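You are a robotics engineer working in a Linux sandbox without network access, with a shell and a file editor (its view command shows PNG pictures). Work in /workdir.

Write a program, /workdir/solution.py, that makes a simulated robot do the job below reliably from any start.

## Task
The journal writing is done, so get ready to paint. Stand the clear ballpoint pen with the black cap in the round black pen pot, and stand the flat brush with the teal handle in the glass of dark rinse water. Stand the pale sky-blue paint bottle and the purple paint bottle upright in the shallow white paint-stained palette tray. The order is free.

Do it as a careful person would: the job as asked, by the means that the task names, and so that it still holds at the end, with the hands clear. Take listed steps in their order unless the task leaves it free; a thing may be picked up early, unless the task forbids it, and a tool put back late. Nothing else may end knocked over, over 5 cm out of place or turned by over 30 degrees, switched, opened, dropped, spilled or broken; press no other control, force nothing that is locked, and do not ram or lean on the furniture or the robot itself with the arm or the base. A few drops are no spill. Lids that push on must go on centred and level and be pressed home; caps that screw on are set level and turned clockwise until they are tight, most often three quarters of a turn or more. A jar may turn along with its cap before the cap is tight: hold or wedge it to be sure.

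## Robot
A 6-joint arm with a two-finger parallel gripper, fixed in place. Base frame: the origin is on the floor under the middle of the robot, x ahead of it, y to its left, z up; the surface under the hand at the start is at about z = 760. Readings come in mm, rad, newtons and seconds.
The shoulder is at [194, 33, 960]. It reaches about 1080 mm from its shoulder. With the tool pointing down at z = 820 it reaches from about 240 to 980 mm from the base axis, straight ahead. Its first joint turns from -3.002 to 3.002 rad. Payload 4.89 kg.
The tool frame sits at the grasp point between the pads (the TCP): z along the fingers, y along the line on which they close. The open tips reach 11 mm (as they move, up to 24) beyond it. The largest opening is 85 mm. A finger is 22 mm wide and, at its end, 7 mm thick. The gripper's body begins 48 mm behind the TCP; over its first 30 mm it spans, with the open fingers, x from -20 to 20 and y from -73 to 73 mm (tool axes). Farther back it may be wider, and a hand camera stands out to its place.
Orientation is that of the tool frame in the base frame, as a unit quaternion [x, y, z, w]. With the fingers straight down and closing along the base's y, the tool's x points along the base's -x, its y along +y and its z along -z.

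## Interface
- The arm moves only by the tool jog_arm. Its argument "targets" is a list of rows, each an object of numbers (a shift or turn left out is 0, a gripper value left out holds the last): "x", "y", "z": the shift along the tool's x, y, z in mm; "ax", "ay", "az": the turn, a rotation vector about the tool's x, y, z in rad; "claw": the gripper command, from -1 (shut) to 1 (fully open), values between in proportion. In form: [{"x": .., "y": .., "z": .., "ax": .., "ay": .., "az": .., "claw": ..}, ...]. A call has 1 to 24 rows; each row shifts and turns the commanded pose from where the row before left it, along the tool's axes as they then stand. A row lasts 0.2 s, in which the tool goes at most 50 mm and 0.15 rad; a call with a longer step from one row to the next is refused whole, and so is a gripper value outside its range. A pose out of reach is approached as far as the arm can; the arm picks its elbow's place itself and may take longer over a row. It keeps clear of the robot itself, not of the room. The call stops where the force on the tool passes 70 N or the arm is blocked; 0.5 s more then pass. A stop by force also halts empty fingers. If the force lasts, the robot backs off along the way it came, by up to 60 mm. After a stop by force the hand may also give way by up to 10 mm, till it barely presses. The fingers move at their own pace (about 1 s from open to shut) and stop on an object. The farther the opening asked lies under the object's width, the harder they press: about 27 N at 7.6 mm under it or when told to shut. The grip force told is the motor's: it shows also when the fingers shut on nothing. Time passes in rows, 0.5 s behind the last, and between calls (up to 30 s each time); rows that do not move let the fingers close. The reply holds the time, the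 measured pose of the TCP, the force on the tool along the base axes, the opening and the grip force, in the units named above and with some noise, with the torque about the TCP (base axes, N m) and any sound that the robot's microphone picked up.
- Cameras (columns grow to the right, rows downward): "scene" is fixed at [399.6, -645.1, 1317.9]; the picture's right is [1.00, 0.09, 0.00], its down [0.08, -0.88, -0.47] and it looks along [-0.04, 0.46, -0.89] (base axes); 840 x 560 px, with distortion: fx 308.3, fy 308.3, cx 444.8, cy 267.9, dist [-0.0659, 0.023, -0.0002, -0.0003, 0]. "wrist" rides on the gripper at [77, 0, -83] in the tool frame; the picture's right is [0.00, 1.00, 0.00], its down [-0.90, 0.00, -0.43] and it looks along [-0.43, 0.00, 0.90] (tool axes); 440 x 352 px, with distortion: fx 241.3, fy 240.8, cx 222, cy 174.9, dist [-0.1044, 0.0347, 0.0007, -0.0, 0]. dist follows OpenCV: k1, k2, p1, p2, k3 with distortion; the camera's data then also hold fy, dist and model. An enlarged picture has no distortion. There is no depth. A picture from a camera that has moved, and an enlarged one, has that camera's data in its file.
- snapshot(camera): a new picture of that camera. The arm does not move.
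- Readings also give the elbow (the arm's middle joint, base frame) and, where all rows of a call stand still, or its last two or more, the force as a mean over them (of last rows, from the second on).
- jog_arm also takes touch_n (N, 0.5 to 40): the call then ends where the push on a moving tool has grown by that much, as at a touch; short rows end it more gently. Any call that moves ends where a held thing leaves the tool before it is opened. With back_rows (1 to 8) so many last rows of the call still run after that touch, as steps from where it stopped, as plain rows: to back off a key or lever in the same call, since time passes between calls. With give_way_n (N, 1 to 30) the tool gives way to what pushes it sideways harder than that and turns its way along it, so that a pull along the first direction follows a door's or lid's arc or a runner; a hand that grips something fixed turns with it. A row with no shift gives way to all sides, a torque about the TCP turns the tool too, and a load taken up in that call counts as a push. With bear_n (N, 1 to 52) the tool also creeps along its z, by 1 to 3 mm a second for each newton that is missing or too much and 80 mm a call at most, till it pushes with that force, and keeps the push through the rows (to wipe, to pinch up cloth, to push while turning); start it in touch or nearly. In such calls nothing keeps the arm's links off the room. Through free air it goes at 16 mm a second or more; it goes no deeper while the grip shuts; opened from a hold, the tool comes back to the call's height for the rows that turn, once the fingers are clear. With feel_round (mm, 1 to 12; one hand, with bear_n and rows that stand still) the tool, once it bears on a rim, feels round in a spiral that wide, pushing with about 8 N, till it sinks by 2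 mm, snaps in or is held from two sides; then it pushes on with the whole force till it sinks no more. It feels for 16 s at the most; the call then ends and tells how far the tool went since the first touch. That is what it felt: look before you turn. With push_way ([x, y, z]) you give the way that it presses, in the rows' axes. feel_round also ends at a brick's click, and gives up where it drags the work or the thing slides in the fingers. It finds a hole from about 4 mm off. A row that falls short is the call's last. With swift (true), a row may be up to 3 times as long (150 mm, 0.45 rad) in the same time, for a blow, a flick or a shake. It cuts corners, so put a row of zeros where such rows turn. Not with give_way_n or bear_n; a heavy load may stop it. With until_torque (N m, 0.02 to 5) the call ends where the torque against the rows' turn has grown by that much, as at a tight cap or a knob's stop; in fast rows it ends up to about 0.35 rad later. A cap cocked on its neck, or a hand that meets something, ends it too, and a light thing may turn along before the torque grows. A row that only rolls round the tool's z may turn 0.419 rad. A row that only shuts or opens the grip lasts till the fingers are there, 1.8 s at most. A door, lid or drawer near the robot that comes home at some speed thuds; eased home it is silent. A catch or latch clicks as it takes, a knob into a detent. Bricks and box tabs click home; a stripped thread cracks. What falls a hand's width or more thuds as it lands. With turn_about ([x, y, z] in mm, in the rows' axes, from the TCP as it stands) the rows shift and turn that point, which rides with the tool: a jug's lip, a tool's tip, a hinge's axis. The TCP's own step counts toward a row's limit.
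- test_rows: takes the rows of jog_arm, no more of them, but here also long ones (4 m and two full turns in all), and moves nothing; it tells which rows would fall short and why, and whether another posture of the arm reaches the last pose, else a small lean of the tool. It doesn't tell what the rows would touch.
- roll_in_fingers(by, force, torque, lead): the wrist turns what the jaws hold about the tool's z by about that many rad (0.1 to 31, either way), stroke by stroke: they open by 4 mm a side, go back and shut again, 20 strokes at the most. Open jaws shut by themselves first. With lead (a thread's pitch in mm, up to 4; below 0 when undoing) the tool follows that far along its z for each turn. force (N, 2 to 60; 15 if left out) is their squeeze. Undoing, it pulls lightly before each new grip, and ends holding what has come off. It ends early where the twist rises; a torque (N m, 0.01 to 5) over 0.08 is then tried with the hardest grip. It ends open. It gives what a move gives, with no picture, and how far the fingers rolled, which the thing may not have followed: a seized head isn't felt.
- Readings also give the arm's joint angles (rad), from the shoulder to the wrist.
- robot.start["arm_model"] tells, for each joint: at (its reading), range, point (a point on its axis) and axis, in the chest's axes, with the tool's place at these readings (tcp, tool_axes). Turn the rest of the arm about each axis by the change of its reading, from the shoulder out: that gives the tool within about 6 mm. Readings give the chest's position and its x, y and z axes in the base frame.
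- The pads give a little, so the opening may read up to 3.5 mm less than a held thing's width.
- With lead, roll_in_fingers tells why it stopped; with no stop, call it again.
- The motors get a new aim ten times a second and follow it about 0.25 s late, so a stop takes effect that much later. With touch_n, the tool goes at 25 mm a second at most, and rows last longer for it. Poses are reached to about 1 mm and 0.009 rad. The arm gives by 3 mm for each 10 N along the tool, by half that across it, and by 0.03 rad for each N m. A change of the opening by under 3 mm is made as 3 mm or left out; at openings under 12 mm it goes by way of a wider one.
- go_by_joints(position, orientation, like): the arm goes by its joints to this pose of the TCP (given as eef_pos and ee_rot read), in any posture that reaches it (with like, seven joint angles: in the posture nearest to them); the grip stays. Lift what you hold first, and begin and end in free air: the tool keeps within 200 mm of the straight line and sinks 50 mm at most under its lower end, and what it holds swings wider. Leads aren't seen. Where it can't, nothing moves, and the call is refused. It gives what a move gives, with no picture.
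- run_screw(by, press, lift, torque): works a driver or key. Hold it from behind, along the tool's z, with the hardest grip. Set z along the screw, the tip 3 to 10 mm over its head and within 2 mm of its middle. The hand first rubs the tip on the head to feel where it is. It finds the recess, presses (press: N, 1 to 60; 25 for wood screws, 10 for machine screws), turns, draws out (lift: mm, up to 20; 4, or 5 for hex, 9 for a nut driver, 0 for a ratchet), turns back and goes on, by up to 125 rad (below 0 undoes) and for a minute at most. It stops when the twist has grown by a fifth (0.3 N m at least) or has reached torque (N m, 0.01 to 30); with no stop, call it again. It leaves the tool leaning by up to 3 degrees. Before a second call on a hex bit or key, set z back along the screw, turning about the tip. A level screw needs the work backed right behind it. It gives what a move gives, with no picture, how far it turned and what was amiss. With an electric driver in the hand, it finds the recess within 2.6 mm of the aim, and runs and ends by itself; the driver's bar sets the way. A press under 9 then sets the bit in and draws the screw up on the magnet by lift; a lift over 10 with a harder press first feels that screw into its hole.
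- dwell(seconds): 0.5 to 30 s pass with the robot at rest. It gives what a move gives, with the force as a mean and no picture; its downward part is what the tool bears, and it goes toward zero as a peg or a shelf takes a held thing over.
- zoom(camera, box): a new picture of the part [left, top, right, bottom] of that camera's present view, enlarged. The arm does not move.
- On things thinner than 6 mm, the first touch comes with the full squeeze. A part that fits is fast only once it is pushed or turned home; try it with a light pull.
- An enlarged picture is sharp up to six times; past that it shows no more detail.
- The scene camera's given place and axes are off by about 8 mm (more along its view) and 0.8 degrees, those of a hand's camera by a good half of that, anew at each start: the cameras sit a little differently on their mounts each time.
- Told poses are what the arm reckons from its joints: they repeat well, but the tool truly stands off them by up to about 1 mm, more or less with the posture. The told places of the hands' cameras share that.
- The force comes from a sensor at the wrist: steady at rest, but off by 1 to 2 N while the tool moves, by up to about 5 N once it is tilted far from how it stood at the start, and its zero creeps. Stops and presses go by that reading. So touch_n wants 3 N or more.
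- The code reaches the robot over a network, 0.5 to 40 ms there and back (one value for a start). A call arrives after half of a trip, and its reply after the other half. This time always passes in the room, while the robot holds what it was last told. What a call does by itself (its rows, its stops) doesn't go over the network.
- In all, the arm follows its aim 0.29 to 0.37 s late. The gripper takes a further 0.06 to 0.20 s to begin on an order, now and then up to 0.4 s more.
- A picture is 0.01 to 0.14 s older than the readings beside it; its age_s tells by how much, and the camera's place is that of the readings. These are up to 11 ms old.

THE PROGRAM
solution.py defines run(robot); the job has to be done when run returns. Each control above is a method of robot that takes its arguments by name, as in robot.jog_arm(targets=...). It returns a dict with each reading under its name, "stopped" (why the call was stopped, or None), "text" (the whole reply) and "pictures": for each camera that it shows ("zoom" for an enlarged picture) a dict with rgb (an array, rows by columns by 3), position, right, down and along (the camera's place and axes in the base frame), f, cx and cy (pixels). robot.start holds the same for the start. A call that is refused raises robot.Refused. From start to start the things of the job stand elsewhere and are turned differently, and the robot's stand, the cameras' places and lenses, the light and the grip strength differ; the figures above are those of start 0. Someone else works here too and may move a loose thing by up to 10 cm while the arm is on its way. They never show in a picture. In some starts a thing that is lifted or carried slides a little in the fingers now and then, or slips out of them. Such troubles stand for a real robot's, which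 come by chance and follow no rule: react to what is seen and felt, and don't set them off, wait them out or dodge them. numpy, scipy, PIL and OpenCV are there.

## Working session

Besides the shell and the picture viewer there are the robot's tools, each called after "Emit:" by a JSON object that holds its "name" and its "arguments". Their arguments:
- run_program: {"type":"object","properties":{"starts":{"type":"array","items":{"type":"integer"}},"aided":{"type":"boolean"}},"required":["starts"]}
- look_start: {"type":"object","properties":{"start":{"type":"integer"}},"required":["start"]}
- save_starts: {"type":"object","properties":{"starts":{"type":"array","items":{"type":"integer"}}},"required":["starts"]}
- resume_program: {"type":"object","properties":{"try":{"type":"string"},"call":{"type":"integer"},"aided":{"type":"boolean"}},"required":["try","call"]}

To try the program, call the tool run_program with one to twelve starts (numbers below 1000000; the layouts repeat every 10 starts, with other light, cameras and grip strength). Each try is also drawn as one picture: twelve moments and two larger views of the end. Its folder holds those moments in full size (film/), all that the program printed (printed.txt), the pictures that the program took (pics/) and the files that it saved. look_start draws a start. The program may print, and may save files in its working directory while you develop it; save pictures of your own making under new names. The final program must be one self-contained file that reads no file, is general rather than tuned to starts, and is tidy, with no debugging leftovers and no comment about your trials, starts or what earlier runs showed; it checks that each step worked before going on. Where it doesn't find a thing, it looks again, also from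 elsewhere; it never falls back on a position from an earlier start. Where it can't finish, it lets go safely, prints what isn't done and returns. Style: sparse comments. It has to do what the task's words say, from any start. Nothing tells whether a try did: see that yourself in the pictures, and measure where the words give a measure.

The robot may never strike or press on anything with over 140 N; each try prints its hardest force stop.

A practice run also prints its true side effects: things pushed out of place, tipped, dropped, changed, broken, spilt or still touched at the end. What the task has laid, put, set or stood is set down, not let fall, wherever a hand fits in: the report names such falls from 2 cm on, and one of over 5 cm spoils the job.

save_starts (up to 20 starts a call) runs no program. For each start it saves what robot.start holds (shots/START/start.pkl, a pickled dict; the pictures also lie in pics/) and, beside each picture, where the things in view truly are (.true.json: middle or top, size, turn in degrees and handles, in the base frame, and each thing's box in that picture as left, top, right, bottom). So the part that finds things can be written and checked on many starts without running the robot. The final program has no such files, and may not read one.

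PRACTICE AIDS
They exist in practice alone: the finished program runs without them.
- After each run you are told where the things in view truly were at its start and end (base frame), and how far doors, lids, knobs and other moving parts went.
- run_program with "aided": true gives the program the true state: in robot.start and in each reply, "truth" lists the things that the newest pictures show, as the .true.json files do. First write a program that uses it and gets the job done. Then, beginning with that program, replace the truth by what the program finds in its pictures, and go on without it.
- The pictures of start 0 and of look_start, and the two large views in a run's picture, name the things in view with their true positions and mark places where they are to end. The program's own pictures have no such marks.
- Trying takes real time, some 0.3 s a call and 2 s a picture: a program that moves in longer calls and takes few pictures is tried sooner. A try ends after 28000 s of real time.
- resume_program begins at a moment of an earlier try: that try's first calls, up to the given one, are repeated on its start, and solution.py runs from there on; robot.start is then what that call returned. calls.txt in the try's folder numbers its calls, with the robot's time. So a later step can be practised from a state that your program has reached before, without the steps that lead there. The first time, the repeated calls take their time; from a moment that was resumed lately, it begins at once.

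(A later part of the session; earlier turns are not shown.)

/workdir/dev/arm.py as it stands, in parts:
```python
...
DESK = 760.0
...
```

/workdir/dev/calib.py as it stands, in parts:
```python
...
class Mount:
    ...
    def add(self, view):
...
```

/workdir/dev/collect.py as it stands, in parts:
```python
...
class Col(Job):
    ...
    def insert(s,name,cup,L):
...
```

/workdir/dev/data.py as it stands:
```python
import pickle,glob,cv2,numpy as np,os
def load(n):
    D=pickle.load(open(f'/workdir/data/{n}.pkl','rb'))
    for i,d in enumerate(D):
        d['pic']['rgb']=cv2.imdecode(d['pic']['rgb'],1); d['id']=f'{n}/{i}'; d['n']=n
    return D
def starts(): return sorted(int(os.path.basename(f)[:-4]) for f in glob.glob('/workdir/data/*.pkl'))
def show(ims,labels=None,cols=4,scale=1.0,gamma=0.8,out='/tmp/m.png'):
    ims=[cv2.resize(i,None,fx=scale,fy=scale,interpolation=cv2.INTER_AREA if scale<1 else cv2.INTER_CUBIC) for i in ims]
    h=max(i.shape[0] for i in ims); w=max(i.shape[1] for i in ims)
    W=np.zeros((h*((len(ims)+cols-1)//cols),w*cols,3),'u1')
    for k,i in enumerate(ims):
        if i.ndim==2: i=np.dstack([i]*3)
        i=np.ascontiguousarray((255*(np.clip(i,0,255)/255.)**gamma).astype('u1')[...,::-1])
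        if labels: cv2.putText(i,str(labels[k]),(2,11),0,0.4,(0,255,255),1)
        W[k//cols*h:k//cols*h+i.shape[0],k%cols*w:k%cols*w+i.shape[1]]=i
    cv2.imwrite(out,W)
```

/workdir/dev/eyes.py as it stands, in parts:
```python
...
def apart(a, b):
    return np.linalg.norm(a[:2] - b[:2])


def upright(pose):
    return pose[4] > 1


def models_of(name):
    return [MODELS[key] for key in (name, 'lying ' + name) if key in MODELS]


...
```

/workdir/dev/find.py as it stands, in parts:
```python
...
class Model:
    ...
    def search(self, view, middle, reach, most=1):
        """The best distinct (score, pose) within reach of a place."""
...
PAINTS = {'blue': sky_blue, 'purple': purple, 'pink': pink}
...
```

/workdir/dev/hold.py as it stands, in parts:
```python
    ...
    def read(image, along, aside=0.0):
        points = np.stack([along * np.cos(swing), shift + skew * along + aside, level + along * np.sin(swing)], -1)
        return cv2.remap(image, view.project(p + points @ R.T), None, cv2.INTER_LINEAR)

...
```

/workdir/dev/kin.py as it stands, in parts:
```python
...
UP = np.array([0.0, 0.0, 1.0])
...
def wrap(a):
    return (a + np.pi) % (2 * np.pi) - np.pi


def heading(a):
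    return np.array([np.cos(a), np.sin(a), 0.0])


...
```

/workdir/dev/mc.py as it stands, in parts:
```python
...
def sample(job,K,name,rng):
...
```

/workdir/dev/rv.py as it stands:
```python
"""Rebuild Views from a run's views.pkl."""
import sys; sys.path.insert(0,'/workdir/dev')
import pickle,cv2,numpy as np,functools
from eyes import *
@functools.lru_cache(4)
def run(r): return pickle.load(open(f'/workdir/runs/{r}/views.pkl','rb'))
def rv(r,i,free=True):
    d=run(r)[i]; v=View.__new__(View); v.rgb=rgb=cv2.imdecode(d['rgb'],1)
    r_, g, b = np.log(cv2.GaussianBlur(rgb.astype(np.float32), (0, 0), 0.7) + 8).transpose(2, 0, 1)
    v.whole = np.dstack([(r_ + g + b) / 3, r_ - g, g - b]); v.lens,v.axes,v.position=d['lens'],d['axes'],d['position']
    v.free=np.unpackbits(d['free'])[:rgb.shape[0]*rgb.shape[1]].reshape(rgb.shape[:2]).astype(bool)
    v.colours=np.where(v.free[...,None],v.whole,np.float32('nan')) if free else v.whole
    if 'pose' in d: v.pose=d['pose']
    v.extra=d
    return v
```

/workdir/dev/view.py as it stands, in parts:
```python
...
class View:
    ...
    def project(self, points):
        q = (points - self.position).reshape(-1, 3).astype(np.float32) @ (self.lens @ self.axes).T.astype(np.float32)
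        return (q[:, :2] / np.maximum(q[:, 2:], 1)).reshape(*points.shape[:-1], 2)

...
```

Emit:
{"name": "run_program", "arguments": {"starts": [299,282,283,279,253,277,258,254], "aided": true}}

```text
start 299: the program ran to its end; ended at 509 s after 321 calls; force stops 0; side effects: blue paint tipped; picture: runs/029_start299/film.png
truly, at the start (base frame, mm): ballpoint pen middle [624.0, -261.0, 768.0], turned -130.0 degrees; pen pot middle [418.0, -598.0, 809.0], turned -79.0 degrees; flat brush middle [474.0, -198.0, 765.0], turned 78.0 degrees; rinse glass middle [456.0, -27.0, 800.0], turned 55.0 degrees; paint bottle middle [823.0, 253.0, 807.0], turned 82.0 degrees; palette tray top [361.0, 246.0, 764.0], turned -22.0 degrees; paint bottle middle [849.0, 230.0, 807.0], turned -28.0 degrees; journal front pages middle [697.0, -21.0, 771.0], turned to 180.8 degrees (shut 0.0, open 183.0)
truly, at the end (base frame, mm): ballpoint pen middle [554.0, 106.0, 768.0], turned 81.0 degrees; pen pot middle [418.0, -598.0, 809.0], turned -79.0 degrees; flat brush middle [558.0, -26.0, 768.0], turned -99.0 degrees; rinse glass middle [456.0, -27.0, 800.0], turned 55.0 degrees; paint bottle middle [652.0, -30.0, 791.0], turned -154.0 degrees; palette tray top [361.0, 246.0, 764.0], turned -22.0 degrees; paint bottle middle [849.0, 230.0, 807.0], turned -28.0 degrees; blue paint flip lid middle [629.0, 16.0, 790.0], turned to -0.0 degrees (shut 0.0, open 150.0); paint bottle cap middle [634.0, 6.0, 790.0], turned -154.0 degrees; journal front pages middle [698.0, -21.0, 771.0], turned to 180.8 degrees (shut 0.0, open 183.0); pink clip jaw middle [772.0, 74.0, 783.0], turned to 11.9 degrees (shut 0.0, open 34.0); pink clip middle [774.0, 75.0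, 771.0], turned -136.0 degrees; pen cap middle [563.0, 174.0, 769.0], turned 81.0 degrees; written journal page middle [762.0, -139.0, 775.0], turned to -0.0 degrees (shut 0.0, open 181.0); art journal middle [765.0, -140.0, 769.0], turned -62.0 degrees; paint bottle cap middle [866.0, 199.0, 848.0], turned -15.0 degrees
truly, parts that move: journal front pages turns from 0 (shut) to 183 (open) degrees: 180.8 at the start, 180.8 to 182.1 on the way, 180.8 at the end; written journal page turns from 0 (shut) to 181 (open) degrees: -0 at the start, -0 to -0 on the way, -0 at the end; pink clip jaw turns from 0 (shut) to 34 (open) degrees: 11.9 at the start, 11.9 to 12.3 on the way, 11.9 at the end; blue paint flip lid turns from 0 (shut) to 150 (open) degrees: -0 at the start, -0 to 0.9 on the way, -0 at the end; purple paint flip lid turns from 0 (shut) to 150 (open) degrees: -0 at the start, -0 to -0 on the way, -0 at the end; pink paint flip lid turns from 0 (shut) to 150 (open) degrees: -0 at the start, -0 to -0 on the way, -0 at the end; stamp case lid turns from 0 (shut) to 175 (open) degrees: -0 at the start, -0 to -0 on the way, -0 at the end; heat tool switch slides from 0 (shut) to 12 (open) mm: 0 at the start, 0 to 0 on the way, 0 at the end
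Done: the pen, the brush and both bottles are in their places.

start 282: the program ran to its end; ended at 601 s after 373 calls; force stops 0; side effects: blue paint tipped; purple paint tipped; purple paint was dropped, not set down; paint bottle was let fall 15 cm into its place; picture: runs/029_start282/film.png
truly, at the start (base frame, mm): ballpoint pen middle [724.0, -261.0, 768.0], turned -130.0 degrees; pen pot middle [455.0, -536.0, 809.0], turned 73.0 degrees; flat brush middle [494.0, -277.0, 765.0], turned -173.0 degrees; rinse glass middle [417.0, -156.0, 800.0], turned 94.0 degrees; paint bottle middle [923.0, 253.0, 807.0], turned 82.0 degrees; palette tray top [449.0, 186.0, 764.0], turned -106.0 degrees; paint bottle middle [948.0, 230.0, 807.0], turned -28.0 degrees; palette tray middle [449.0, 186.0, 769.0], turned -106.0 degrees; journal front pages middle [798.0, -20.0, 771.0], turned to 180.8 degrees (shut 0.0, open 183.0); pink clip jaw middle [871.0, 74.0, 783.0], turned to 11.9 degrees (shut 0.0, open 34.0); pebble picture offcut middle [650.0, 315.0, 764.0], its own corners [[632.0, 327.0, 764.0], [629.0, 311.0, 764.0], [668.0, 303.0, 763.0], [671.0, 319.0, 764.0]], 100% lying open
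truly, at the end (base frame, mm): ballpoint pen middle [494.0, 183.0, 769.0], turned -12.0 degrees; pen pot middle [455.0, -536.0, 809.0], turned 73.0 degrees; flat brush middle [520.0, -302.0, 765.0], turned 76.0 degrees; rinse glass middle [415.0, -156.0, 800.0], turned 96.0 degrees; paint bottle middle [469.0, -225.0, 777.0], turned -40.0 degrees; palette tray top [449.0, 186.0, 764.0], turned -106.0 degrees; paint bottle middle [610.0, -130.0, 777.0], turned -174.0 degrees; purple paint flip lid middle [618.0, -181.0, 776.0], turned to 0.0 degrees (shut 0.0, open 150.0); paint bottle cap middle [616.0, -170.0, 777.0], turned -174.0 degrees; written journal page middle [862.0, -138.0, 775.0], turned to -0.0 degrees (shut 0.0, open 181.0); art journal middle [865.0, -139.0, 769.0], turned -61.0 degrees; journal front pages middle [798.0, -20.0, 771.0], turned to 180.8 degrees (shut 0.0, open 183.0); paint towel middle [800.0, -379.0, 774.0], its own corners [[746.0, -281.0, 766.0], [740.0, -290.0, 772.0], [727.0, -292.0, 776.0], [752.0, -282.0, 783.0]], 27% lying open; cling stamp middle [937.0, -254.0, 769.0], turned -90.0 degrees; pink clip jaw middle [871.0, 74.0, 783.0], turned to 11.9 degrees (shut 0.0, open 34.0); paint bottle cap middle [442.0, -256.0, 776.0], turned -40.0 degrees
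truly, parts that move: journal front pages turns from 0 (shut) to 183 (open) degrees: 180.8 at the start, 180.8 to 180.8 on the way, 180.8 at the end; pink clip jaw turns from 0 (shut) to 34 (open) degrees: 11.9 at the start, 11.9 to 11.9 on the way, 11.9 at the end; blue paint flip lid turns from 0 (shut) to 150 (open) degrees: -0 at the start, -0 to 0.4 on the way, -0 at the end; purple paint flip lid turns from 0 (shut) to 150 (open) degrees: -0 at the start, -0 to 0.1 on the way, 0 at the end; pink paint flip lid turns from 0 (shut) to 150 (open) degrees: -0 at the start, -0 to -0 on the way, -0 at the end; written journal page turns from 0 (shut) to 181 (open) degrees: -0 at the start, -0 to -0 on the way, -0 at the end; stamp case lid turns from 0 (shut) to 175 (open) degrees: -0 at the start, -0 to -0 on the way, -0 at the end; blank journal page turns from 0 (shut) to 181 (open) degrees: -0 at the start, -0 to -0 on the way, -0 at the end
Done: the pen, the brush and both bottles are in their places.

start 283: the program ran to its end; ended at 600 s after 386 calls; force stops 0; side effects: blue paint tipped; purple paint tipped; picture: runs/029_start283/film.png
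truly, at the start (base frame, mm): ballpoint pen middle [674.0, -311.0, 768.0], turned -130.0 degrees; pen pot middle [538.0, -468.0, 811.0], turned 95.0 degrees; flat brush middle [337.0, -472.0, 765.0], turned 104.0 degrees; rinse glass middle [511.0, -118.0, 800.0], turned 75.0 degrees; paint bottle middle [873.0, 203.0, 807.0], turned 82.0 degrees; palette tray top [382.0, 81.0, 764.0], turned 80.0 degrees; paint bottle middle [898.0, 180.0, 807.0], turned -28.0 degrees; pen cap middle [631.0, -365.0, 769.0], turned -130.0 degrees; kraft art board middle [632.0, -605.0, 761.0], turned 3.0 degrees; paint towel middle [750.0, -429.0, 774.0], its own corners [[696.0, -331.0, 766.0], [690.0, -340.0, 772.0], [677.0, -342.0, 776.0], [702.0, -332.0, 783.0]], 27% lying open
truly, at the end (base frame, mm): ballpoint pen middle [530.0, -265.0, 766.0], turned 55.0 degrees; pen pot middle [538.0, -468.0, 811.0], turned 95.0 degrees; flat brush middle [375.0, 117.0, 781.0], turned 16.0 degrees; rinse glass middle [511.0, -118.0, 800.0], turned 75.0 degrees; paint bottle middle [648.0, -337.0, 780.0], turned 146.0 degrees; palette tray top [383.0, 81.0, 764.0], turned 79.0 degrees; paint bottle middle [701.0, -68.0, 791.0], turned -61.0 degrees; paint bottle cap middle [737.0, -48.0, 791.0], turned -61.0 degrees; purple paint flip lid middle [746.0, -43.0, 791.0], turned to -0.0 degrees (shut 0.0, open 150.0); journal front pages middle [748.0, -70.0, 771.0], turned to 180.8 degrees (shut 0.0, open 183.0); pink clip jaw middle [821.0, 24.0, 783.0], turned to 11.9 degrees (shut 0.0, open 34.0); pink clip middle [823.0, 25.0, 771.0], turned -136.0 degrees; written journal page middle [812.0, -189.0, 775.0], turned to -0.0 degrees (shut 0.0, open 181.0); art journal middle [815.0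, -189.0, 769.0], turned -61.0 degrees; pink paint flip lid middle [915.0, 149.0, 859.0], turned to -0.0 degrees (shut 0.0, open 150.0); blue paint flip lid middle [676.0, -294.0, 779.0], turned to -0.0 degrees (shut 0.0, open 150.0)
truly, parts that move: journal front pages turns from 0 (shut) to 183 (open) degrees: 180.8 at the start, 180.6 to 181.5 on the way, 180.8 at the end; pink clip jaw turns from 0 (shut) to 34 (open) degrees: 11.9 at the start, 11.9 to 12.3 on the way, 11.9 at the end; blue paint flip lid turns from 0 (shut) to 150 (open) degrees: -0 at the start, -0 to 0.4 on the way, -0 at the end; purple paint flip lid turns from 0 (shut) to 150 (open) degrees: -0 at the start, -0 to 0.2 on the way, -0 at the end; pink paint flip lid turns from 0 (shut) to 150 (open) degrees: -0 at the start, -0 to -0 on the way, -0 at the end; written journal page turns from 0 (shut) to 181 (open) degrees: -0 at the start, -0 to -0 on the way, -0 at the end; stamp case lid turns from 0 (shut) to 175 (open) degrees: -0 at the start, -0 to -0 on the way, -0 at the end; blank journal page turns from 0 (shut) to 181 (open) degrees: -0 at the start, -0 to -0 on the way, -0 at the end
Done: the pen, the brush and both bottles are in their places.

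start 279: the program ran to its end; ended at 684 s after 405 calls; force stops 3, the hardest at 92 N; side effects: blue paint tipped; purple paint tipped; picture: runs/029_start279/film.png
truly, at the start (base frame, mm): ballpoint pen middle [624.0, -261.0, 768.0], turned -130.0 degrees; pen pot middle [418.0, -598.0, 809.0], turned -79.0 degrees; flat brush middle [474.0, -198.0, 765.0], turned 78.0 degrees; rinse glass middle [456.0, -27.0, 800.0], turned 55.0 degrees; paint bottle middle [823.0, 253.0, 807.0], turned 82.0 degrees; palette tray top [361.0, 246.0, 764.0], turned -22.0 degrees; paint bottle middle [848.0, 230.0, 807.0], turned -28.0 degrees; palette tray middle [361.0, 246.0, 769.0], turned -22.0 degrees; pebble picture offcut middle [550.0, 315.0, 764.0], its own corners [[532.0, 327.0, 764.0], [529.0, 311.0, 764.0], [568.0, 303.0, 763.0], [571.0, 319.0, 764.0]], 100% lying open; cream paper sheet middle [592.0, 363.0, 763.0], its own corners [[521.0, 427.0, 763.0], [514.0, 307.0, 763.0], [663.0, 298.0, 763.0], [671.0, 418.0, 763.0]], 100% lying open; night picture middle [605.0, 359.0, 764.0], its own corners [[585.0, 393.0, 764.0], [575.0, 334.0, 764.0], [624.0, 326.0, 764.0], [635.0, 385.0, 764.0]], 100% lying open; tree picture middle [647.0, 342.0, 765.0], its own corners [[672.0, 412.0, 764.0], [573.0, 335.0, 764.0], [621.0, 272.0, 763.0], [720.0, 348.0, 766.0]], 100% lying open
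truly, at the end (base frame, mm): ballpoint pen middle [479.0, -114.0, 766.0], turned 33.0 degrees; pen pot middle [418.0, -598.0, 809.0], turned -79.0 degrees; flat brush middle [501.0, -280.0, 766.0], turned 150.0 degrees; rinse glass middle [454.0, -25.0, 800.0], turned 58.0 degrees; paint bottle middle [674.0, -26.0, 791.0], turned -41.0 degrees; palette tray top [362.0, 246.0, 764.0], turned -22.0 degrees; paint bottle middle [379.0, 287.0, 781.0], turned 76.0 degrees; purple paint flip lid middle [429.0, 275.0, 781.0], turned to 0.0 degrees (shut 0.0, open 150.0); paint bottle cap middle [419.0, 277.0, 781.0], turned 76.0 degrees; palette tray middle [362.0, 246.0, 769.0], turned -22.0 degrees; pebble picture offcut middle [550.0, 315.0, 764.0], its own corners [[532.0, 327.0, 764.0], [529.0, 311.0, 764.0], [568.0, 303.0, 763.0], [571.0, 319.0, 764.0]], 100% lying open; cream paper sheet middle [592.0, 363.0, 763.0], its own corners [[521.0, 427.0, 763.0], [514.0, 307.0, 763.0], [663.0, 298.0, 763.0], [671.0, 418.0, 763.0]], 100% lying open; night picture middle [605.0, 359.0, 764.0], its own corners [[585.0, 393.0, 764.0], [575.0, 334.0, 764.0], [624.0, 326.0, 764.0], [635.0, 385.0, 764.0]], 100% lying open; tree picture middle [647.0, 342.0, 765.0], its own corners [[672.0, 412.0, 764.0], [573.0, 335.0, 764.0], [621.0, 272.0, 763.0], [720.0, 348.0, 766.0]], 100% lying open; lake picture middle [698.0, 346.0, 765.0], its own corners [[705.0, 403.0, 764.0], [642.0, 332.0, 764.0], [690.0, 289.0, 764.0], [754.0, 359.0, 764.0]], 100% lying open; grey paper scrap middle [703.0, 345.0, 764.0], its own corners [[671.0, 397.0, 764.0], [665.0, 297.0, 764.0], [735.0, 293.0, 764.0], [741.0, 393.0, 764.0]], 100% lying open
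truly, parts that move: journal front pages turns from 0 (shut) to 183 (open) degrees: 180.8 at the start, 180.8 to 182.1 on the way, 180.8 at the end; written journal page turns from 0 (shut) to 181 (open) degrees: -0 at the start, -0 to -0 on the way, -0 at the end; pink clip jaw turns from 0 (shut) to 34 (open) degrees: 11.9 at the start, 11.8 to 11.9 on the way, 11.9 at the end; blue paint flip lid turns from 0 (shut) to 150 (open) degrees: -0 at the start, -0 to 0.1 on the way, 0 at the end; purple paint flip lid turns from 0 (shut) to 150 (open) degrees: -0 at the start, -0 to 0.1 on the way, 0 at the end; pink paint flip lid turns from 0 (shut) to 150 (open) degrees: -0 at the start, -0 to -0 on the way, -0 at the end; stamp case lid turns from 0 (shut) to 175 (open) degrees: -0 at the start, -0 to -0 on the way, -0 at the end; heat tool switch slides from 0 (shut) to 12 (open) mm: 0 at the start, 0 to 0 on the way, 0 at the end
Done: the pen, the brush and both bottles are in their places.

start 253: the program ran to its end; ended at 512 s after 332 calls; force stops 0; side effects: blue paint tipped; picture: runs/029_start253/film.png
truly, at the start (base frame, mm): ballpoint pen middle [674.0, -311.0, 768.0], turned -130.0 degrees; pen pot middle [538.0, -468.0, 811.0], turned 95.0 degrees; flat brush middle [337.0, -472.0, 765.0], turned 104.0 degrees; rinse glass middle [511.0, -118.0, 800.0], turned 74.0 degrees; paint bottle middle [873.0, 203.0, 807.0], turned 82.0 degrees; palette tray top [382.0, 81.0, 764.0], turned 79.0 degrees; paint bottle middle [899.0, 180.0, 807.0], turned -28.0 degrees; pebble picture offcut middle [600.0, 265.0, 764.0], its own corners [[582.0, 277.0, 764.0], [579.0, 261.0, 764.0], [618.0, 253.0, 763.0], [621.0, 269.0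, 764.0]], 100% lying open; palette tray middle [382.0, 81.0, 769.0], turned 79.0 degrees; cream paper sheet middle [642.0, 312.0, 763.0], its own corners [[571.0, 377.0, 763.0], [564.0, 257.0, 763.0], [713.0, 248.0, 763.0], [721.0, 368.0, 763.0]], 100% lying open; night picture middle [655.0, 309.0, 764.0], its own corners [[635.0, 343.0, 764.0], [625.0, 284.0, 764.0], [674.0, 275.0, 764.0], [685.0, 334.0, 764.0]], 100% lying open; tree picture middle [697.0, 292.0, 765.0], its own corners [[722.0, 361.0, 764.0], [623.0, 285.0, 764.0], [672.0, 222.0, 763.0], [771.0, 298.0, 766.0]], 100% lying open
truly, at the end (base frame, mm): ballpoint pen middle [472.0, -393.0, 766.0], turned 0.0 degrees; pen pot middle [538.0, -468.0, 811.0], turned 95.0 degrees; flat brush middle [599.0, -174.0, 771.0], turned -173.0 degrees; rinse glass middle [512.0, -119.0, 800.0], turned 75.0 degrees; paint bottle middle [384.0, 41.0, 781.0], turned -101.0 degrees; palette tray top [382.0, 82.0, 764.0], turned 80.0 degrees; paint bottle middle [899.0, 180.0, 807.0], turned -28.0 degrees; paint bottle cap middle [344.0, 49.0, 780.0], turned -101.0 degrees; blue paint flip lid middle [333.0, 50.0, 780.0], turned to 0.0 degrees (shut 0.0, open 150.0); palette tray middle [382.0, 82.0, 769.0], turned 80.0 degrees; pebble picture offcut middle [600.0, 265.0, 764.0], its own corners [[582.0, 277.0, 764.0], [579.0, 261.0, 764.0], [618.0, 253.0, 763.0], [621.0, 269.0, 764.0]], 100% lying open; cream paper sheet middle [642.0, 312.0, 763.0], its own corners [[571.0, 377.0, 763.0], [564.0, 257.0, 763.0], [713.0, 248.0, 763.0], [721.0, 368.0, 763.0]], 100% lying open; night picture middle [655.0, 309.0, 764.0], its own corners [[635.0, 343.0, 764.0], [625.0, 284.0, 764.0], [674.0, 275.0, 764.0], [685.0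, 334.0, 764.0]], 100% lying open; tree picture middle [697.0, 292.0, 765.0], its own corners [[722.0, 361.0, 764.0], [623.0, 285.0, 764.0], [672.0, 222.0, 763.0], [771.0, 298.0, 766.0]], 100% lying open; journal front pages middle [754.0, -74.0, 771.0], turned to 180.8 degrees (shut 0.0, open 183.0)
truly, parts that move: journal front pages turns from 0 (shut) to 183 (open) degrees: 180.8 at the start, 180.8 to 182.1 on the way, 180.8 at the end; pink clip jaw turns from 0 (shut) to 34 (open) degrees: 11.9 at the start, 11.8 to 12.3 on the way, 11.9 at the end; blue paint flip lid turns from 0 (shut) to 150 (open) degrees: -0 at the start, -0 to -0 on the way, 0 at the end; purple paint flip lid turns from 0 (shut) to 150 (open) degrees: -0 at the start, -0 to -0 on the way, -0 at the end; pink paint flip lid turns from 0 (shut) to 150 (open) degrees: -0 at the start, -0 to -0 on the way, -0 at the end; written journal page turns from 0 (shut) to 181 (open) degrees: -0 at the start, -0 to -0 on the way, -0 at the end; stamp case lid turns from 0 (shut) to 175 (open) degrees: -0 at the start, -0 to -0 on the way, -0 at the end; blank journal page turns from 0 (shut) to 181 (open) degrees: -0 at the start, -0 to -0 on the way, -0 at the end
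Done: the pen, the brush and both bottles are in their places.

start 277: the program ran to its end; ended at 554 s after 343 calls; force stops 0; side effects: blue paint tipped; picture: runs/029_start277/film.png
truly, at the start (base frame, mm): ballpoint pen middle [624.0, -261.0, 768.0], turned -130.0 degrees; pen pot middle [384.0, -568.0, 809.0], turned -1.0 degrees; flat brush middle [298.0, -370.0, 765.0], turned -75.0 degrees; rinse glass middle [348.0, -79.0, 800.0], turned 60.0 degrees; paint bottle middle [823.0, 253.0, 807.0], turned 82.0 degrees; palette tray top [386.0, 229.0, 764.0], turned -82.0 degrees; paint bottle middle [849.0, 230.0, 807.0], turned -28.0 degrees; journal front pages middle [697.0, -21.0, 771.0], turned to 180.8 degrees (shut 0.0, open 183.0); pink clip jaw middle [771.0, 74.0, 783.0], turned to 11.9 degrees (shut 0.0, open 34.0); written journal page middle [762.0, -139.0, 775.0], turned to -0.0 degrees (shut 0.0, open 181.0); pink clip middle [773.0, 75.0, 771.0], turned -136.0 degrees; art journal middle [765.0, -139.0, 769.0], turned -61.0 degrees; palette tray middle [386.0, 229.0, 769.0], turned -82.0 degrees
truly, at the end (base frame, mm): ballpoint pen middle [351.0, -194.0, 765.0], turned 30.0 degrees; pen pot middle [384.0, -568.0, 809.0], turned -1.0 degrees; flat brush middle [351.0, -433.0, 765.0], turned -169.0 degrees; rinse glass middle [348.0, -79.0, 800.0], turned 60.0 degrees; paint bottle middle [371.0, 229.0, 781.0], turned -72.0 degrees; palette tray top [386.0, 229.0, 764.0], turned -82.0 degrees; paint bottle middle [849.0, 230.0, 807.0], turned -28.0 degrees; paint bottle cap middle [410.0, 241.0, 780.0], turned -72.0 degrees; blue paint flip lid middle [420.0, 245.0, 780.0], turned to 0.0 degrees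 (shut 0.0, open 150.0); palette tray middle [386.0, 229.0, 769.0], turned -82.0 degrees; pebble picture offcut middle [550.0, 315.0, 764.0], its own corners [[532.0, 327.0, 764.0], [529.0, 311.0, 764.0], [568.0, 303.0, 763.0], [571.0, 319.0, 764.0]], 100% lying open; cream paper sheet middle [592.0, 362.0, 763.0], its own corners [[521.0, 427.0, 763.0], [514.0, 307.0, 763.0], [663.0, 298.0, 763.0], [671.0, 418.0, 763.0]], 100% lying open; night picture middle [605.0, 359.0, 764.0], its own corners [[585.0, 393.0, 764.0], [575.0, 334.0, 764.0], [624.0, 325.0, 764.0], [635.0, 384.0, 764.0]], 100% lying open; tree picture middle [647.0, 342.0, 765.0], its own corners [[672.0, 411.0, 764.0], [573.0, 335.0, 764.0], [622.0, 272.0, 763.0], [721.0, 348.0, 766.0]], 100% lying open; pen cap middle [410.0, -158.0, 766.0], turned 30.0 degrees; journal front pages middle [699.0, -21.0, 771.0], turned to 180.8 degrees (shut 0.0, open 183.0)
truly, parts that move: journal front pages turns from 0 (shut) to 183 (open) degrees: 180.8 at the start, 180.7 to 180.8 on the way, 180.8 at the end; pink clip jaw turns from 0 (shut) to 34 (open) degrees: 11.9 at the start, 11.9 to 12.3 on the way, 11.9 at the end; written journal page turns from 0 (shut) to 181 (open) degrees: -0 at the start, -0 to -0 on the way, -0 at the end; blue paint flip lid turns from 0 (shut) to 150 (open) degrees: -0 at the start, -0 to 0.1 on the way, 0 at the end; purple paint flip lid turns from 0 (shut) to 150 (open) degrees: -0 at the start, -0 to -0 on the way, -0 at the end; pink paint flip lid turns from 0 (shut) to 150 (open) degrees: -0 at the start, -0 to -0 on the way, -0 at the end; stamp case lid turns from 0 (shut) to 175 (open) degrees: -0 at the start, -0 to -0 on the way, -0 at the end; heat tool switch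 slides from 0 (shut) to 12 (open) mm: 0 at the start, 0 to 0 on the way, 0 at the end
Done: the pen, the brush and both bottles are in their places.

start 258: the program ran to its end; ended at 566 s after 333 calls; force stops 0; side effects: blue paint tipped; picture: runs/029_start258/film.png
truly, at the start (base frame, mm): ballpoint pen middle [674.0, -311.0, 768.0], turned -130.0 degrees; pen pot middle [367.0, -571.0, 809.0], turned 104.0 degrees; flat brush middle [386.0, -468.0, 765.0], turned 168.0 degrees; rinse glass middle [487.0, -127.0, 800.0], turned 18.0 degrees; paint bottle middle [873.0, 203.0, 807.0], turned 82.0 degrees; palette tray top [439.0, 81.0, 764.0], turned -58.0 degrees; paint bottle middle [899.0, 180.0, 807.0], turned -28.0 degrees; palette tray middle [439.0, 81.0, 769.0], turned -58.0 degrees; pebble picture offcut middle [600.0, 265.0, 764.0], its own corners [[582.0, 277.0, 764.0], [579.0, 261.0, 764.0], [618.0, 253.0, 763.0], [621.0, 269.0, 764.0]], 100% lying open; journal front pages middle [747.0, -71.0, 771.0], turned to 180.8 degrees (shut 0.0, open 183.0); blue paint flip lid middle [873.0, 203.0, 859.0], turned to -0.0 degrees (shut 0.0, open 150.0); pink clip jaw middle [821.0, 24.0, 783.0], turned to 11.9 degrees (shut 0.0, open 34.0); night picture middle [655.0, 309.0, 764.0], its own corners [[635.0, 343.0, 764.0], [625.0, 284.0, 764.0], [674.0, 275.0, 764.0], [685.0, 334.0, 764.0]], 100% lying open; cream paper sheet middle [642.0, 312.0, 763.0], its own corners [[571.0, 377.0, 763.0], [564.0, 257.0, 763.0], [713.0, 248.0, 763.0], [721.0, 368.0, 763.0]], 100% lying open; paint bottle cap middle [873.0, 203.0, 848.0], turned 82.0 degrees; tree picture middle [697.0, 292.0, 765.0], its own corners [[722.0, 361.0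, 764.0], [623.0, 285.0, 764.0], [672.0, 222.0, 763.0], [771.0, 298.0, 766.0]], 100% lying open
truly, at the end (base frame, mm): ballpoint pen middle [634.0, -116.0, 768.0], turned 120.0 degrees; pen pot middle [367.0, -571.0, 809.0], turned 104.0 degrees; flat brush middle [571.0, -333.0, 768.0], turned 3.0 degrees; rinse glass middle [487.0, -127.0, 800.0], turned 18.0 degrees; paint bottle middle [459.0, 84.0, 781.0], turned -173.0 degrees; palette tray top [440.0, 81.0, 764.0], turned -58.0 degrees; paint bottle middle [899.0, 180.0, 807.0], turned -28.0 degrees; blue paint flip lid middle [452.0, 135.0, 780.0], turned to 0.0 degrees (shut 0.0, open 150.0); paint bottle cap middle [453.0, 124.0, 780.0], turned -173.0 degrees; palette tray middle [440.0, 81.0, 769.0], turned -58.0 degrees; pebble picture offcut middle [600.0, 265.0, 764.0], its own corners [[582.0, 277.0, 764.0], [579.0, 261.0, 764.0], [618.0, 253.0, 763.0], [621.0, 269.0, 764.0]], 100% lying open; pen cap middle [598.0, -58.0, 769.0], turned 120.0 degrees; cream paper sheet middle [642.0, 312.0, 763.0], its own corners [[571.0, 377.0, 763.0], [564.0, 257.0, 763.0], [713.0, 248.0, 763.0], [721.0, 368.0, 763.0]], 100% lying open; night picture middle [655.0, 309.0, 764.0], its own corners [[635.0, 343.0, 764.0], [625.0, 284.0, 764.0], [674.0, 275.0, 764.0], [685.0, 334.0, 764.0]], 100% lying open; tree picture middle [697.0, 292.0, 765.0], its own corners [[722.0, 361.0, 764.0], [623.0, 285.0, 764.0], [672.0, 222.0, 763.0], [771.0, 298.0, 766.0]], 100% lying open; lake picture middle [748.0, 296.0, 765.0], its own corners [[755.0, 353.0, 764.0], [692.0, 282.0, 764.0], [740.0, 239.0, 764.0], [804.0, 309.0, 764.0]], 100% lying open
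truly, parts that move: journal front pages turns from 0 (shut) to 183 (open) degrees: 180.8 at the start, 180.6 to 181.7 on the way, 180.8 at the end; blue paint flip lid turns from 0 (shut) to 150 (open) degrees: -0 at the start, -0 to -0 on the way, 0 at the end; pink clip jaw turns from 0 (shut) to 34 (open) degrees: 11.9 at the start, 11.9 to 12.3 on the way, 11.9 at the end; purple paint flip lid turns from 0 (shut) to 150 (open) degrees: -0 at the start, -0 to -0 on the way, -0 at the end; pink paint flip lid turns from 0 (shut) to 150 (open) degrees: -0 at the start, -0 to -0 on the way, -0 at the end; written journal page turns from 0 (shut) to 181 (open) degrees: -0 at the start, -0 to -0 on the way, -0 at the end; stamp case lid turns from 0 (shut) to 175 (open) degrees: -0 at the start, -0 to -0 on the way, -0 at the end; blank journal page turns from 0 (shut) to 181 (open) degrees: -0 at the start, -0 to -0 on the way, -0 at the end
Done: the pen, the brush and both bottles are in their places.

start 254: the program ran to its end; ended at 555 s after 345 calls; force stops 0; side effects: blue paint tipped; picture: runs/029_start254/film.png
truly, at the start (base frame, mm): ballpoint pen middle [363.0, -661.0, 768.0], turned -175.0 degrees; pen pot middle [87.0, -699.0, 809.0], turned 104.0 degrees; flat brush middle [81.0, -558.0, 765.0], turned 49.0 degrees; rinse glass middle [270.0, -349.0, 800.0], turned 21.0 degrees; paint bottle middle [867.0, -438.0, 807.0], turned 37.0 degrees; palette tray top [625.0, -34.0, 764.0], turned -84.0 degrees; paint bottle middle [869.0, -473.0, 807.0], turned -73.0 degrees; palette tray middle [625.0, -34.0, 769.0], turned -84.0 degrees; pebble picture offcut middle [718.0, -202.0, 764.0], its own corners [[713.0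, -180.0, 764.0], [700.0, -189.0, 764.0], [723.0, -223.0, 763.0], [736.0, -214.0, 764.0]], 100% lying open; cream paper sheet middle [781.0, -198.0, 763.0], its own corners [[776.0, -102.0, 763.0], [687.0, -181.0, 763.0], [786.0, -293.0, 763.0], [876.0, -214.0, 763.0]], 100% lying open
truly, at the end (base frame, mm): ballpoint pen middle [124.0, -507.0, 765.0], turned 40.0 degrees; pen pot middle [87.0, -699.0, 809.0], turned 104.0 degrees; flat brush middle [638.0, -62.0, 773.0], turned 132.0 degrees; rinse glass middle [269.0, -346.0, 800.0], turned 22.0 degrees; paint bottle middle [346.0, -373.0, 777.0], turned -15.0 degrees; palette tray top [625.0, -34.0, 764.0], turned -84.0 degrees; paint bottle middle [869.0, -473.0, 807.0], turned -73.0 degrees; blue paint flip lid middle [333.0, -423.0, 776.0], turned to 0.0 degrees (shut 0.0, open 150.0); paint bottle cap middle [335.0, -412.0, 776.0], turned -15.0 degrees; journal front pages middle [585.0, -543.0, 771.0], turned to 180.8 degrees (shut 0.0, open 183.0); written journal page middle [547.0, -672.0, 775.0], turned to -0.0 degrees (shut 0.0, open 181.0); art journal middle [549.0, -674.0, 769.0], turned -106.0 degrees; pink clip jaw middle [704.0, -528.0, 783.0], turned to 11.9 degrees (shut 0.0, open 34.0); pink clip middle [706.0, -528.0, 771.0], turned 179.0 degrees; paint towel middle [334.0, -800.0, 774.0], its own corners [[368.0, -694.0, 766.0], [358.0, -697.0, 772.0], [347.0, -687.0, 777.0], [371.0, -698.0, 783.0]], 27% lying open; cling stamp middle [518.0, -807.0, 769.0], turned -135.0 degrees
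truly, parts that move: journal front pages turns from 0 (shut) to 183 (open) degrees: 180.8 at the start, 180.8 to 180.8 on the way, 180.8 at the end; blue paint flip lid turns from 0 (shut) to 150 (open) degrees: -0 at the start, -0 to -0 on the way, 0 at the end; pink clip jaw turns from 0 (shut) to 34 (open) degrees: 11.9 at the start, 11.9 to 11.9 on the way, 11.9 at the end; pink paint flip lid turns from 0 (shut) to 150 (open) degrees: -0 at the start, -0 to -0 on the way, -0 at the end; purple paint flip lid turns from 0 (shut) to 150 (open) degrees: -0 at the start, -0 to -0 on the way, -0 at the end; written journal page turns from 0 (shut) to 181 (open) degrees: -0 at the start, -0 to -0 on the way, -0 at the end; stamp case lid turns from 0 (shut) to 175 (open) degrees: -0 at the start, -0 to -0 on the way, -0 at the end; blank journal page turns from 0 (shut) to 181 (open) degrees: -0 at the start, -0 to -0 on the way, -0 at the end
Done: the pen, the brush and both bottles are in their places.
```

```bash
cd /workdir/runs; grep -n -B6 -i -E "passed|blocked|70 N|force on the tool" 029_start279/log.txt | grep -v -E "real |follow_up" | cut -c1-210 | head -30; echo; grep -n -B5 "Dropped" 029_start282/log.txt | cut -c1-190 | head -24; grep -c Dropped 02[69]_start*/log.txt
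```

```text
157-      t=390.6 p=[596.8, -240.5, 801.0] a=[-20.0, -0.0] w=30.4 g=0.0 F=[0.0, 0.0, 0.5]  
158-      t=393.7 p=[597.2, -240.3, 786.7] a=[-20.0, -0.0] w=30.7 g=0.1 F=[-0.1, -0.6, 1.3] stopped in row 13: TOUCH 
159-      t=395.9 p=[597.1, -240.4, 787.5] a=[-20.0, -0.0] w=12.7 g=23.0 F=[-0.1, -0.5, 1.2]  
160-      t=397.3 p=[596.7, -240.1, 847.6] a=[-20.0, -0.0] w=12.7 g=22.4 F=[-0.2, -0.5, -0.2]  
161-   pick (pen) -> None
162-      t=404.9 p=[384.7, -119.7, 896.5] a=[-180.0, -0.0] w=12.7 g=23.3 F=[-0.4, 0.5, 0.4]  
163:      t=410.4 p=[385.2, -119.8, 784.5] a=[-180.0, -0.0] w=12.7 g=22.9 F=[-0.3, -0.2, 0.8] stopped in row 24: the force on the tool passed its limit at 70 N (the readings are from after the stop) 
--
174-      t=433.4 p=[540.9, 47.9, 801.0] a=[107.0, -0.0] w=29.4 g=0.1 F=[-0.4, -0.1, 0.6]  
175-      t=436.5 p=[541.1, 48.0, 786.4] a=[107.0, -0.0] w=29.4 g=0.0 F=[-0.2, -0.3, 1.2] stopped in row 13: TOUCH 
176-      t=438.9 p=[541.3, 48.0, 787.4] a=[107.0, -0.0] w=8.7 g=22.8 F=[0.0, -0.1, 0.5]  
177-      t=440.4 p=[540.6, 48.1, 847.0] a=[107.0, -0.0] w=8.7 g=22.3 F=[-0.2, -0.2, -0.1]  
178-   pick (brush) -> None
179-      t=450.5 p=[564.3, -276.6, 913.8] a=[-158.0, -1.0] w=8.1 g=22.9 F=[-0.4, 1.9, 38.4]  
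180:      t=454.4 p=[406.2, -198.3, 911.4] a=[-160.0, 0.0] w=8.1 g=22.5 F=[-0.4, 0.5, 6.0] stopped in row 14: the force on the tool passed its limit at 72 N (the readings are from after the stop) 
181-      t=459.5 p=[677.6, 19.0, 923.4] a=[-52.0, 0.0] w=8.1 g=23.6 F=[-8.2, 0.9, 63.4]  
182:      t=463.3 p=[653.5, 81.6, 914.6] a=[8.0, -0.0] w=8.1 g=22.8 F=[-1.4, -0.3, 6.9] stopped in row 15: the force on the tool passed its limit at 92 N (the readings are from after the stop) 

026_start246/log.txt:0
026_start251/log.txt:0
029_start253/log.txt:0
029_start254/log.txt:0
029_start258/log.txt:0
029_start277/log.txt:0
029_start279/log.txt:1
029_start282/log.txt:0
029_start283/log.txt:0
029_start299/log.txt:0
```

```bash
cd /workdir/runs; sed -n 178,196p 029_start279/log.txt | cut -c1-200; echo; grep -n -A5 "pick (purple) ->" 029_start282/log.txt | cut -c1-150; grep -n -E "^ *[0-9]+ (44[0-9]|45[0-9]|46[0-5])\." 029_start279/calls.txt | tr '\n' ';'; ls 029_start279/film
```

```text
   pick (brush) -> None
      t=450.5 p=[564.3, -276.6, 913.8] a=[-158.0, -1.0] w=8.1 g=22.9 F=[-0.4, 1.9, 38.4]  
      t=454.4 p=[406.2, -198.3, 911.4] a=[-160.0, 0.0] w=8.1 g=22.5 F=[-0.4, 0.5, 6.0] stopped in row 14: the force on the tool passed its limit at 72 N (the readings are from after the stop) 
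      t=459.5 p=[677.6, 19.0, 923.4] a=[-52.0, 0.0] w=8.1 g=23.6 F=[-8.2, 0.9, 63.4]  
      t=463.3 p=[653.5, 81.6, 914.6] a=[8.0, -0.0] w=8.1 g=22.8 F=[-1.4, -0.3, 6.9] stopped in row 15: the force on the tool passed its limit at 92 N (the readings are from after the stop) 
      t=471.0 p=[387.0, -227.5, 910.8] a=[178.0, -0.0] w=8.1 g=22.4 F=[-1.4, 3.7, 40.9]  
      t=472.0 p=[386.8, -227.5, 911.6] a=[178.0, -0.0] w=8.1 g=22.4 F=[0.2, -0.1, 3.8] stopped in row 2: TOUCH 
      t=474.1 p=[386.2, -226.4, 913.3] a=[178.0, -0.0] w=30.1 g=0.1 F=[-0.2, -0.1, 0.4]  
      t=475.6 p=[385.8, -225.8, 978.6] a=[178.0, -0.0] w=30.1 g=0.0 F=[0.2, -0.4, -0.1]  
      t=483.0 p=[440.4, -168.9, 965.5] a=[52.0, -14.0] w=85.2 g=0.1 F=[0.9, -1.1, 0.5]  
      #48 real 503s 
>> pick (blue)
      t=486.4 p=[481.9, -491.6, 895.4] a=[97.0, -45.0] w=85.2 g=0.1 F=[2.9, -2.2, 1.2]  
      #49 real 507s 
      t=488.8 p=[481.9, -491.6, 895.2] a=[97.0, -45.0] w=58.0 g=0.1 F=[3.0, -1.9, 0.9]  
      t=491.7 p=[481.8, -491.1, 841.5] a=[97.0, -45.0] w=58.0 g=0.0 F=[2.8, -2.5, 1.1]  
      #50 real 512s 
      t=495.5 p=[481.5, -491.7, 799.3] a=[97.0, -45.0] w=58.0 g=0.0 F=[3.0, -2.1, 1.1]  
      t=499.2 p=[481.4, -491.7, 781.2] a=[97.0, -45.0] w=58.0 g=0.5 F=[3.1, -2.2, 1.8] stopped in row 16: TOUCH 

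90:   pick (purple) -> None
91-      t=199.9 p=[589.6, -59.4, 927.9] a=[-36.0, -37.0] w=34.8 g=36.9 F=[1.8, -0.2, -1.3]  
92-      t=206.5 p=[589.1, -58.5, 805.2] a=[-36.0, -37.0] w=34.8 g=36.4 F=[0.9, 0.4, 0.5] stopped in row 1: TOUCH 
93-      t=208.7 p=[588.9, -58.6, 807.8] a=[-36.0, -37.0] w=56.7 g=0.1 F=[1.4, -0.3, 0.0]  
94-      t=210.2 p=[620.5, -81.4, 860.1] a=[-36.0, -37.0] w=56.7 g=0.1 F=[1.7, 0.4, 0.0]  
95-      t=214.3 p=[565.7, -99.1, 966.4] a=[-157.0, -14.0] w=84.8 g=0.1 F=[-0.2, -0.2, -0.5]  
--
210:   pick (purple) -> None
211-      t=475.8 p=[597.8, -119.8, 956.4] a=[-62.0, -45.0] w=8.1 g=0.8 F=[2.5, -1.1, 0.0] stopped in row 8: the held thing left the tool 
212-scatter the purple slipped out of the fingers
213-      t=478.1 p=[652.6, -62.5, 966.4] a=[-8.0, -14.0] w=85.3 g=0.1 F=[0.6, -0.1, 0.3]  
214-      #54 real 473s 
215-      t=481.8 p=[463.0, 123.6, 965.0] a=[-83.0, -14.0] w=85.3 g=0.0 F=[1.1, -0.1, -0.4]  
264:264 440.4 s jog_arm;265:265 440.4 s test_rows;266:266 445.9 s jog_arm;267:267 450.5 s jog_arm;268:268 450.6 s test_rows;269:269 454.4 s jog_arm;270:270 454.4 s test_rows;271:271 459.5 s jog_arm;272:272 463.3 s jog_arm;273:273 463.3 s test_rows;00_0s.png
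01_25s.png
02_52s.png
03_91s.png
04_124s.png
05_161s.png
06_208s.png
07_263s.png
08_332s.png
09_460s.png
10_574s.png
11_684s.png
```

```bash
cd /workdir/runs; python - <<'E'
import re,glob,numpy as np
for f in sorted(glob.glob('02[125]_start*/log.txt')):
    L=open(f).read().split('\n')
    for i,l in enumerate(L):
        m=re.match(r'FORCED DROP (blue|purple) (.*)',l)
        if not m: continue
        n=m[1]; P=[np.array(eval(re.search(r'-> \((\[.*?\])',x)[1])) for x in L[i:] if x.startswith(f'   locate ({n}) ->')]
        T=[np.array(eval(re.search(r'-> \((\[.*?\])',x)[1])) for x in L if x.startswith(f'   locate (tray) ->')]
        if P: print(f[:12],n,m[2],'landed',P[0][:2].round(),'up' if P[0][4]>45 else 'lying','final',P[-1][:2].round(),'apart',np.linalg.norm(P[0][:2]-P[-1][:2]).round(),'from tray',np.linalg.norm(P[0][:2]-T[-1][:2]).round())
E
```

```text
021_start220 purple [ 869. -474.  928.] landed [ 878. -477.] up final [588. -95.] apart 479.0 from tray 500.0
021_start221 blue [603. -84. 919.] landed [600. -83.] up final [600. -81.] apart 1.0 from tray 35.0
021_start221 purple [ 832. -509.  928.] landed [ 829. -506.] up final [542. -33.] apart 554.0 from tray 514.0
021_start222 purple [947. 230. 928.] landed [944. 228.] up final [458. 222.] apart 486.0 from tray 498.0
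021_start223 purple [899. 180. 930.] landed [900. 180.] up final [377.  47.] apart 541.0 from tray 528.0
021_start225 purple [898. 281. 929.] landed [899. 281.] up final [429. 355.] apart 475.0 from tray 467.0
021_start226 blue [426. -39. 959.] landed [378.  -8.] lying final [379.  -7.] apart 1.0 from tray 14.0
021_start226 purple [899. 228. 930.] landed [899. 229.] up final [388. -82.] apart 597.0 from tray 574.0
022_start230 blue 61 landed [629. -10.] up final [619. -22.] apart 16.0 from tray 52.0
022_start230 purple 34 landed [588. -87.] up final [591. -92.] apart 6.0 from tray 35.0
022_start233 blue 61 landed [377. 110.] up final [389. 119.] apart 15.0 from tray 29.0
022_start233 purple 34 landed [373.  43.] up final [378.  44.] apart 5.0 from tray 39.0
022_start236 blue 61 landed [ 362. -110.] lying final [383. -66.] apart 49.0 from tray 89.0
022_start236 purple 34 landed [376.  15.] up final [379.  16.] apart 3.0 from tray 39.0
022_start239 blue 61 landed [415. 283.] lying final [398. 240.] apart 47.0 from tray 65.0
022_start239 purple 34 landed [325. 261.] up final [328. 259.] apart 4.0 from tray 39.0
025_start241 purple [ 554. -122.  973.] landed [ 491. -199.] lying final [540. -35.] apart 171.0 from tray 162.0
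025_start242 purple [950. 229. 953.] landed [981. 288.] lying final [440. 148.] apart 559.0 from tray 541.0
025_start245 purple [552. 246. 965.] landed [583. 287.] lying final [427. 352.] apart 169.0 from tray 153.0
025_start246 blue [554.  39. 964.] landed [603. 168.] lying final [383. -60.] apart 317.0 from tray 291.0
025_start247 blue [685. 220. 958.] landed [797. 311.] lying final [380. 266.] apart 419.0 from tray 419.0
025_start247 purple [661. 194. 959.] landed [796. 140.] lying final [392. 208.] apart 410.0 from tray 420.0
025_start248 blue [524.  37. 967.] landed [439.  56.] lying final [418. 111.] apart 59.0 from tray 25.0
025_start248 purple [472.  42. 955.] landed [422.  43.] lying final [459.  45.] apart 36.0 from tray 40.0
```

```bash
cd /workdir/dev; cat > ev3.py <<'E'
"""ev3.py names [kinds]: detectors on the scatter runs."""
import sys,glob,os,time; sys.path.insert(0,'/workdir/dev')
from rv import *
from data import show
import multiprocessing as mp
cv2.setNumThreads(1)
RUNS=[os.path.basename(os.path.dirname(f)) for f in sorted(glob.glob('/workdir/runs/02[69]_start*/views.pkl')+glob.glob('/workdir/runs/*/scatter'))]
def visible(v,name,t):
    ext={'pen':(-90,72),'brush':(-98,98),'tray':(-100,100)}.get(name,(-44,52) if name in PAINTS and t[4]<1 else (-1,1))
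    return np.isfinite(v.sample((t[:3]+np.linspace(*ext,9)[:,None]*heading(t[3]))[None])[0]).mean()
def one(a):
    r,name,kinds=a; out=[]
    for i,d in enumerate(run(r)):
        kind=d['note'][0]; t=d['truth'].get(name)
        if kind not in kinds or d['load']: continue
        v=rv(r,i); vis=0 if t is None else visible(v,name,t)
        reach=v.position[2]-DESK; mid=v.position+.5*reach*v.axes[2]
        t0=time.time(); near=vis>.85 and reach<380 and np.linalg.norm(v.project(t[None,:3])[0]-[244,140])<130
        F=sorted([f for m in models_of(name) for f in m.search(v,*((t[:3]+[15,-20,0],170,2) if near else (mid,reach,3)))],key=lambda f:-f[0])
        hit=None; fp=(0,None)
        for s,p in F:
            if t is not None and apart(p,t)<28 and (name not in('pen','brush') and not(name in PAINTS and t[4]<1) or abs(wrap(p[3]-t[3]))<.5) and upright(p)==upright(t):
                if hit is None: u=heading(t[3]); hit=(s,np.array([(p-t)[:3]@u,(p-t)[:3]@np.cross(UP,u),np.degrees(wrap(p[3]-t[3]))]),p)
            elif s>fp[0]: fp=(s,p)
        out.append(dict(r=r,i=i,vis=vis,near=near,hit=hit,fp=fp,t=t,dt=time.time()-t0))
    return out
def crop(r,i,p,L=125):
    v=rv(r,i); A,B=np.meshgrid(np.arange(-L,L,.65),np.arange(-32,32,.65)); u=heading(p[3])
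    return cv2.remap(v.rgb,v.project(p[:3]+A[...,None]*u+B[...,None]*np.cross(UP,u)),None,cv2.INTER_CUBIC)
if __name__=='__main__':
    kinds=sys.argv[2].split(',') if len(sys.argv)>2 else ['look','far']; ims=[];L=[]
    for name in sys.argv[1].split(','):
        with mp.Pool(2) as P: R=sum(P.map(one,[(r,name,kinds) for r in RUNS]),[])
        pickle.dump(R,open(f'/tmp/ev3_{name}.pkl','wb')); sc=lambda r:r['hit'][0] if r['hit'] else 0
        print('==',name,len(R),'views',np.mean([r['dt'] for r in R]).round(2),'s')
        for lab,S in (('near',[r for r in R if r['near']]),('far',[r for r in R if r['vis']>.85 and not r['near']])):
            H=np.abs([r['hit'][1] for r in S if r['hit']])
            if len(H): print(' ',lab,len(S),'scores',np.percentile([sc(r) for r in S],[0,2,5,10,20,50]).round(2),'err',np.percentile(H,[50,95,100],0).T.round(1).tolist())
        print('  false',np.percentile([r['fp'][0] for r in R],[50,90,97,99,100]).round(2))
        seen=set(); n=int(os.environ.get('N',16))
        for r in sorted([r for r in R if r['near']],key=sc):
            k=(r['r'],tuple(r['t'][:2].round(-1)))
            if k not in seen and len(seen)<n: seen.add(k); ims.append(crop(r['r'],r['i'],r['t'])); L.append(f"T {r['r'][-3:]}/{r['i']} {sc(r):.2f} z{r['t'][2]:.0f}")
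        for r in sorted(R,key=lambda r:-r['fp'][0])[:n//2]:
            if r['fp'][1] is not None: ims.append(crop(r['r'],r['i'],r['fp'][1])); L.append(f"F {r['r'][-3:]}/{r['i']} {r['fp'][0]:.2f}")
    show(ims,L,4,1,0.75)
E
export OMP_NUM_THREADS=1 OPENBLAS_NUM_THREADS=1; time N=24 python ev3.py pen
```

```text
== pen 278 views 0.71 s
  near 96 scores [0.   0.   0.   0.   0.22 0.47] err [[1.6, 13.7, 20.4], [0.8, 4.6, 24.7], [0.8, 3.3, 20.2]]
  far 59 scores [0.   0.   0.   0.   0.   0.36] err [[1.4, 8.6, 14.5], [0.8, 5.1, 8.3], [0.9, 2.3, 2.7]]
  false [0.35 0.52 0.59 0.64 0.79]
real	1m59.543s
user	3m18.540s
sys	0m1.153s
```

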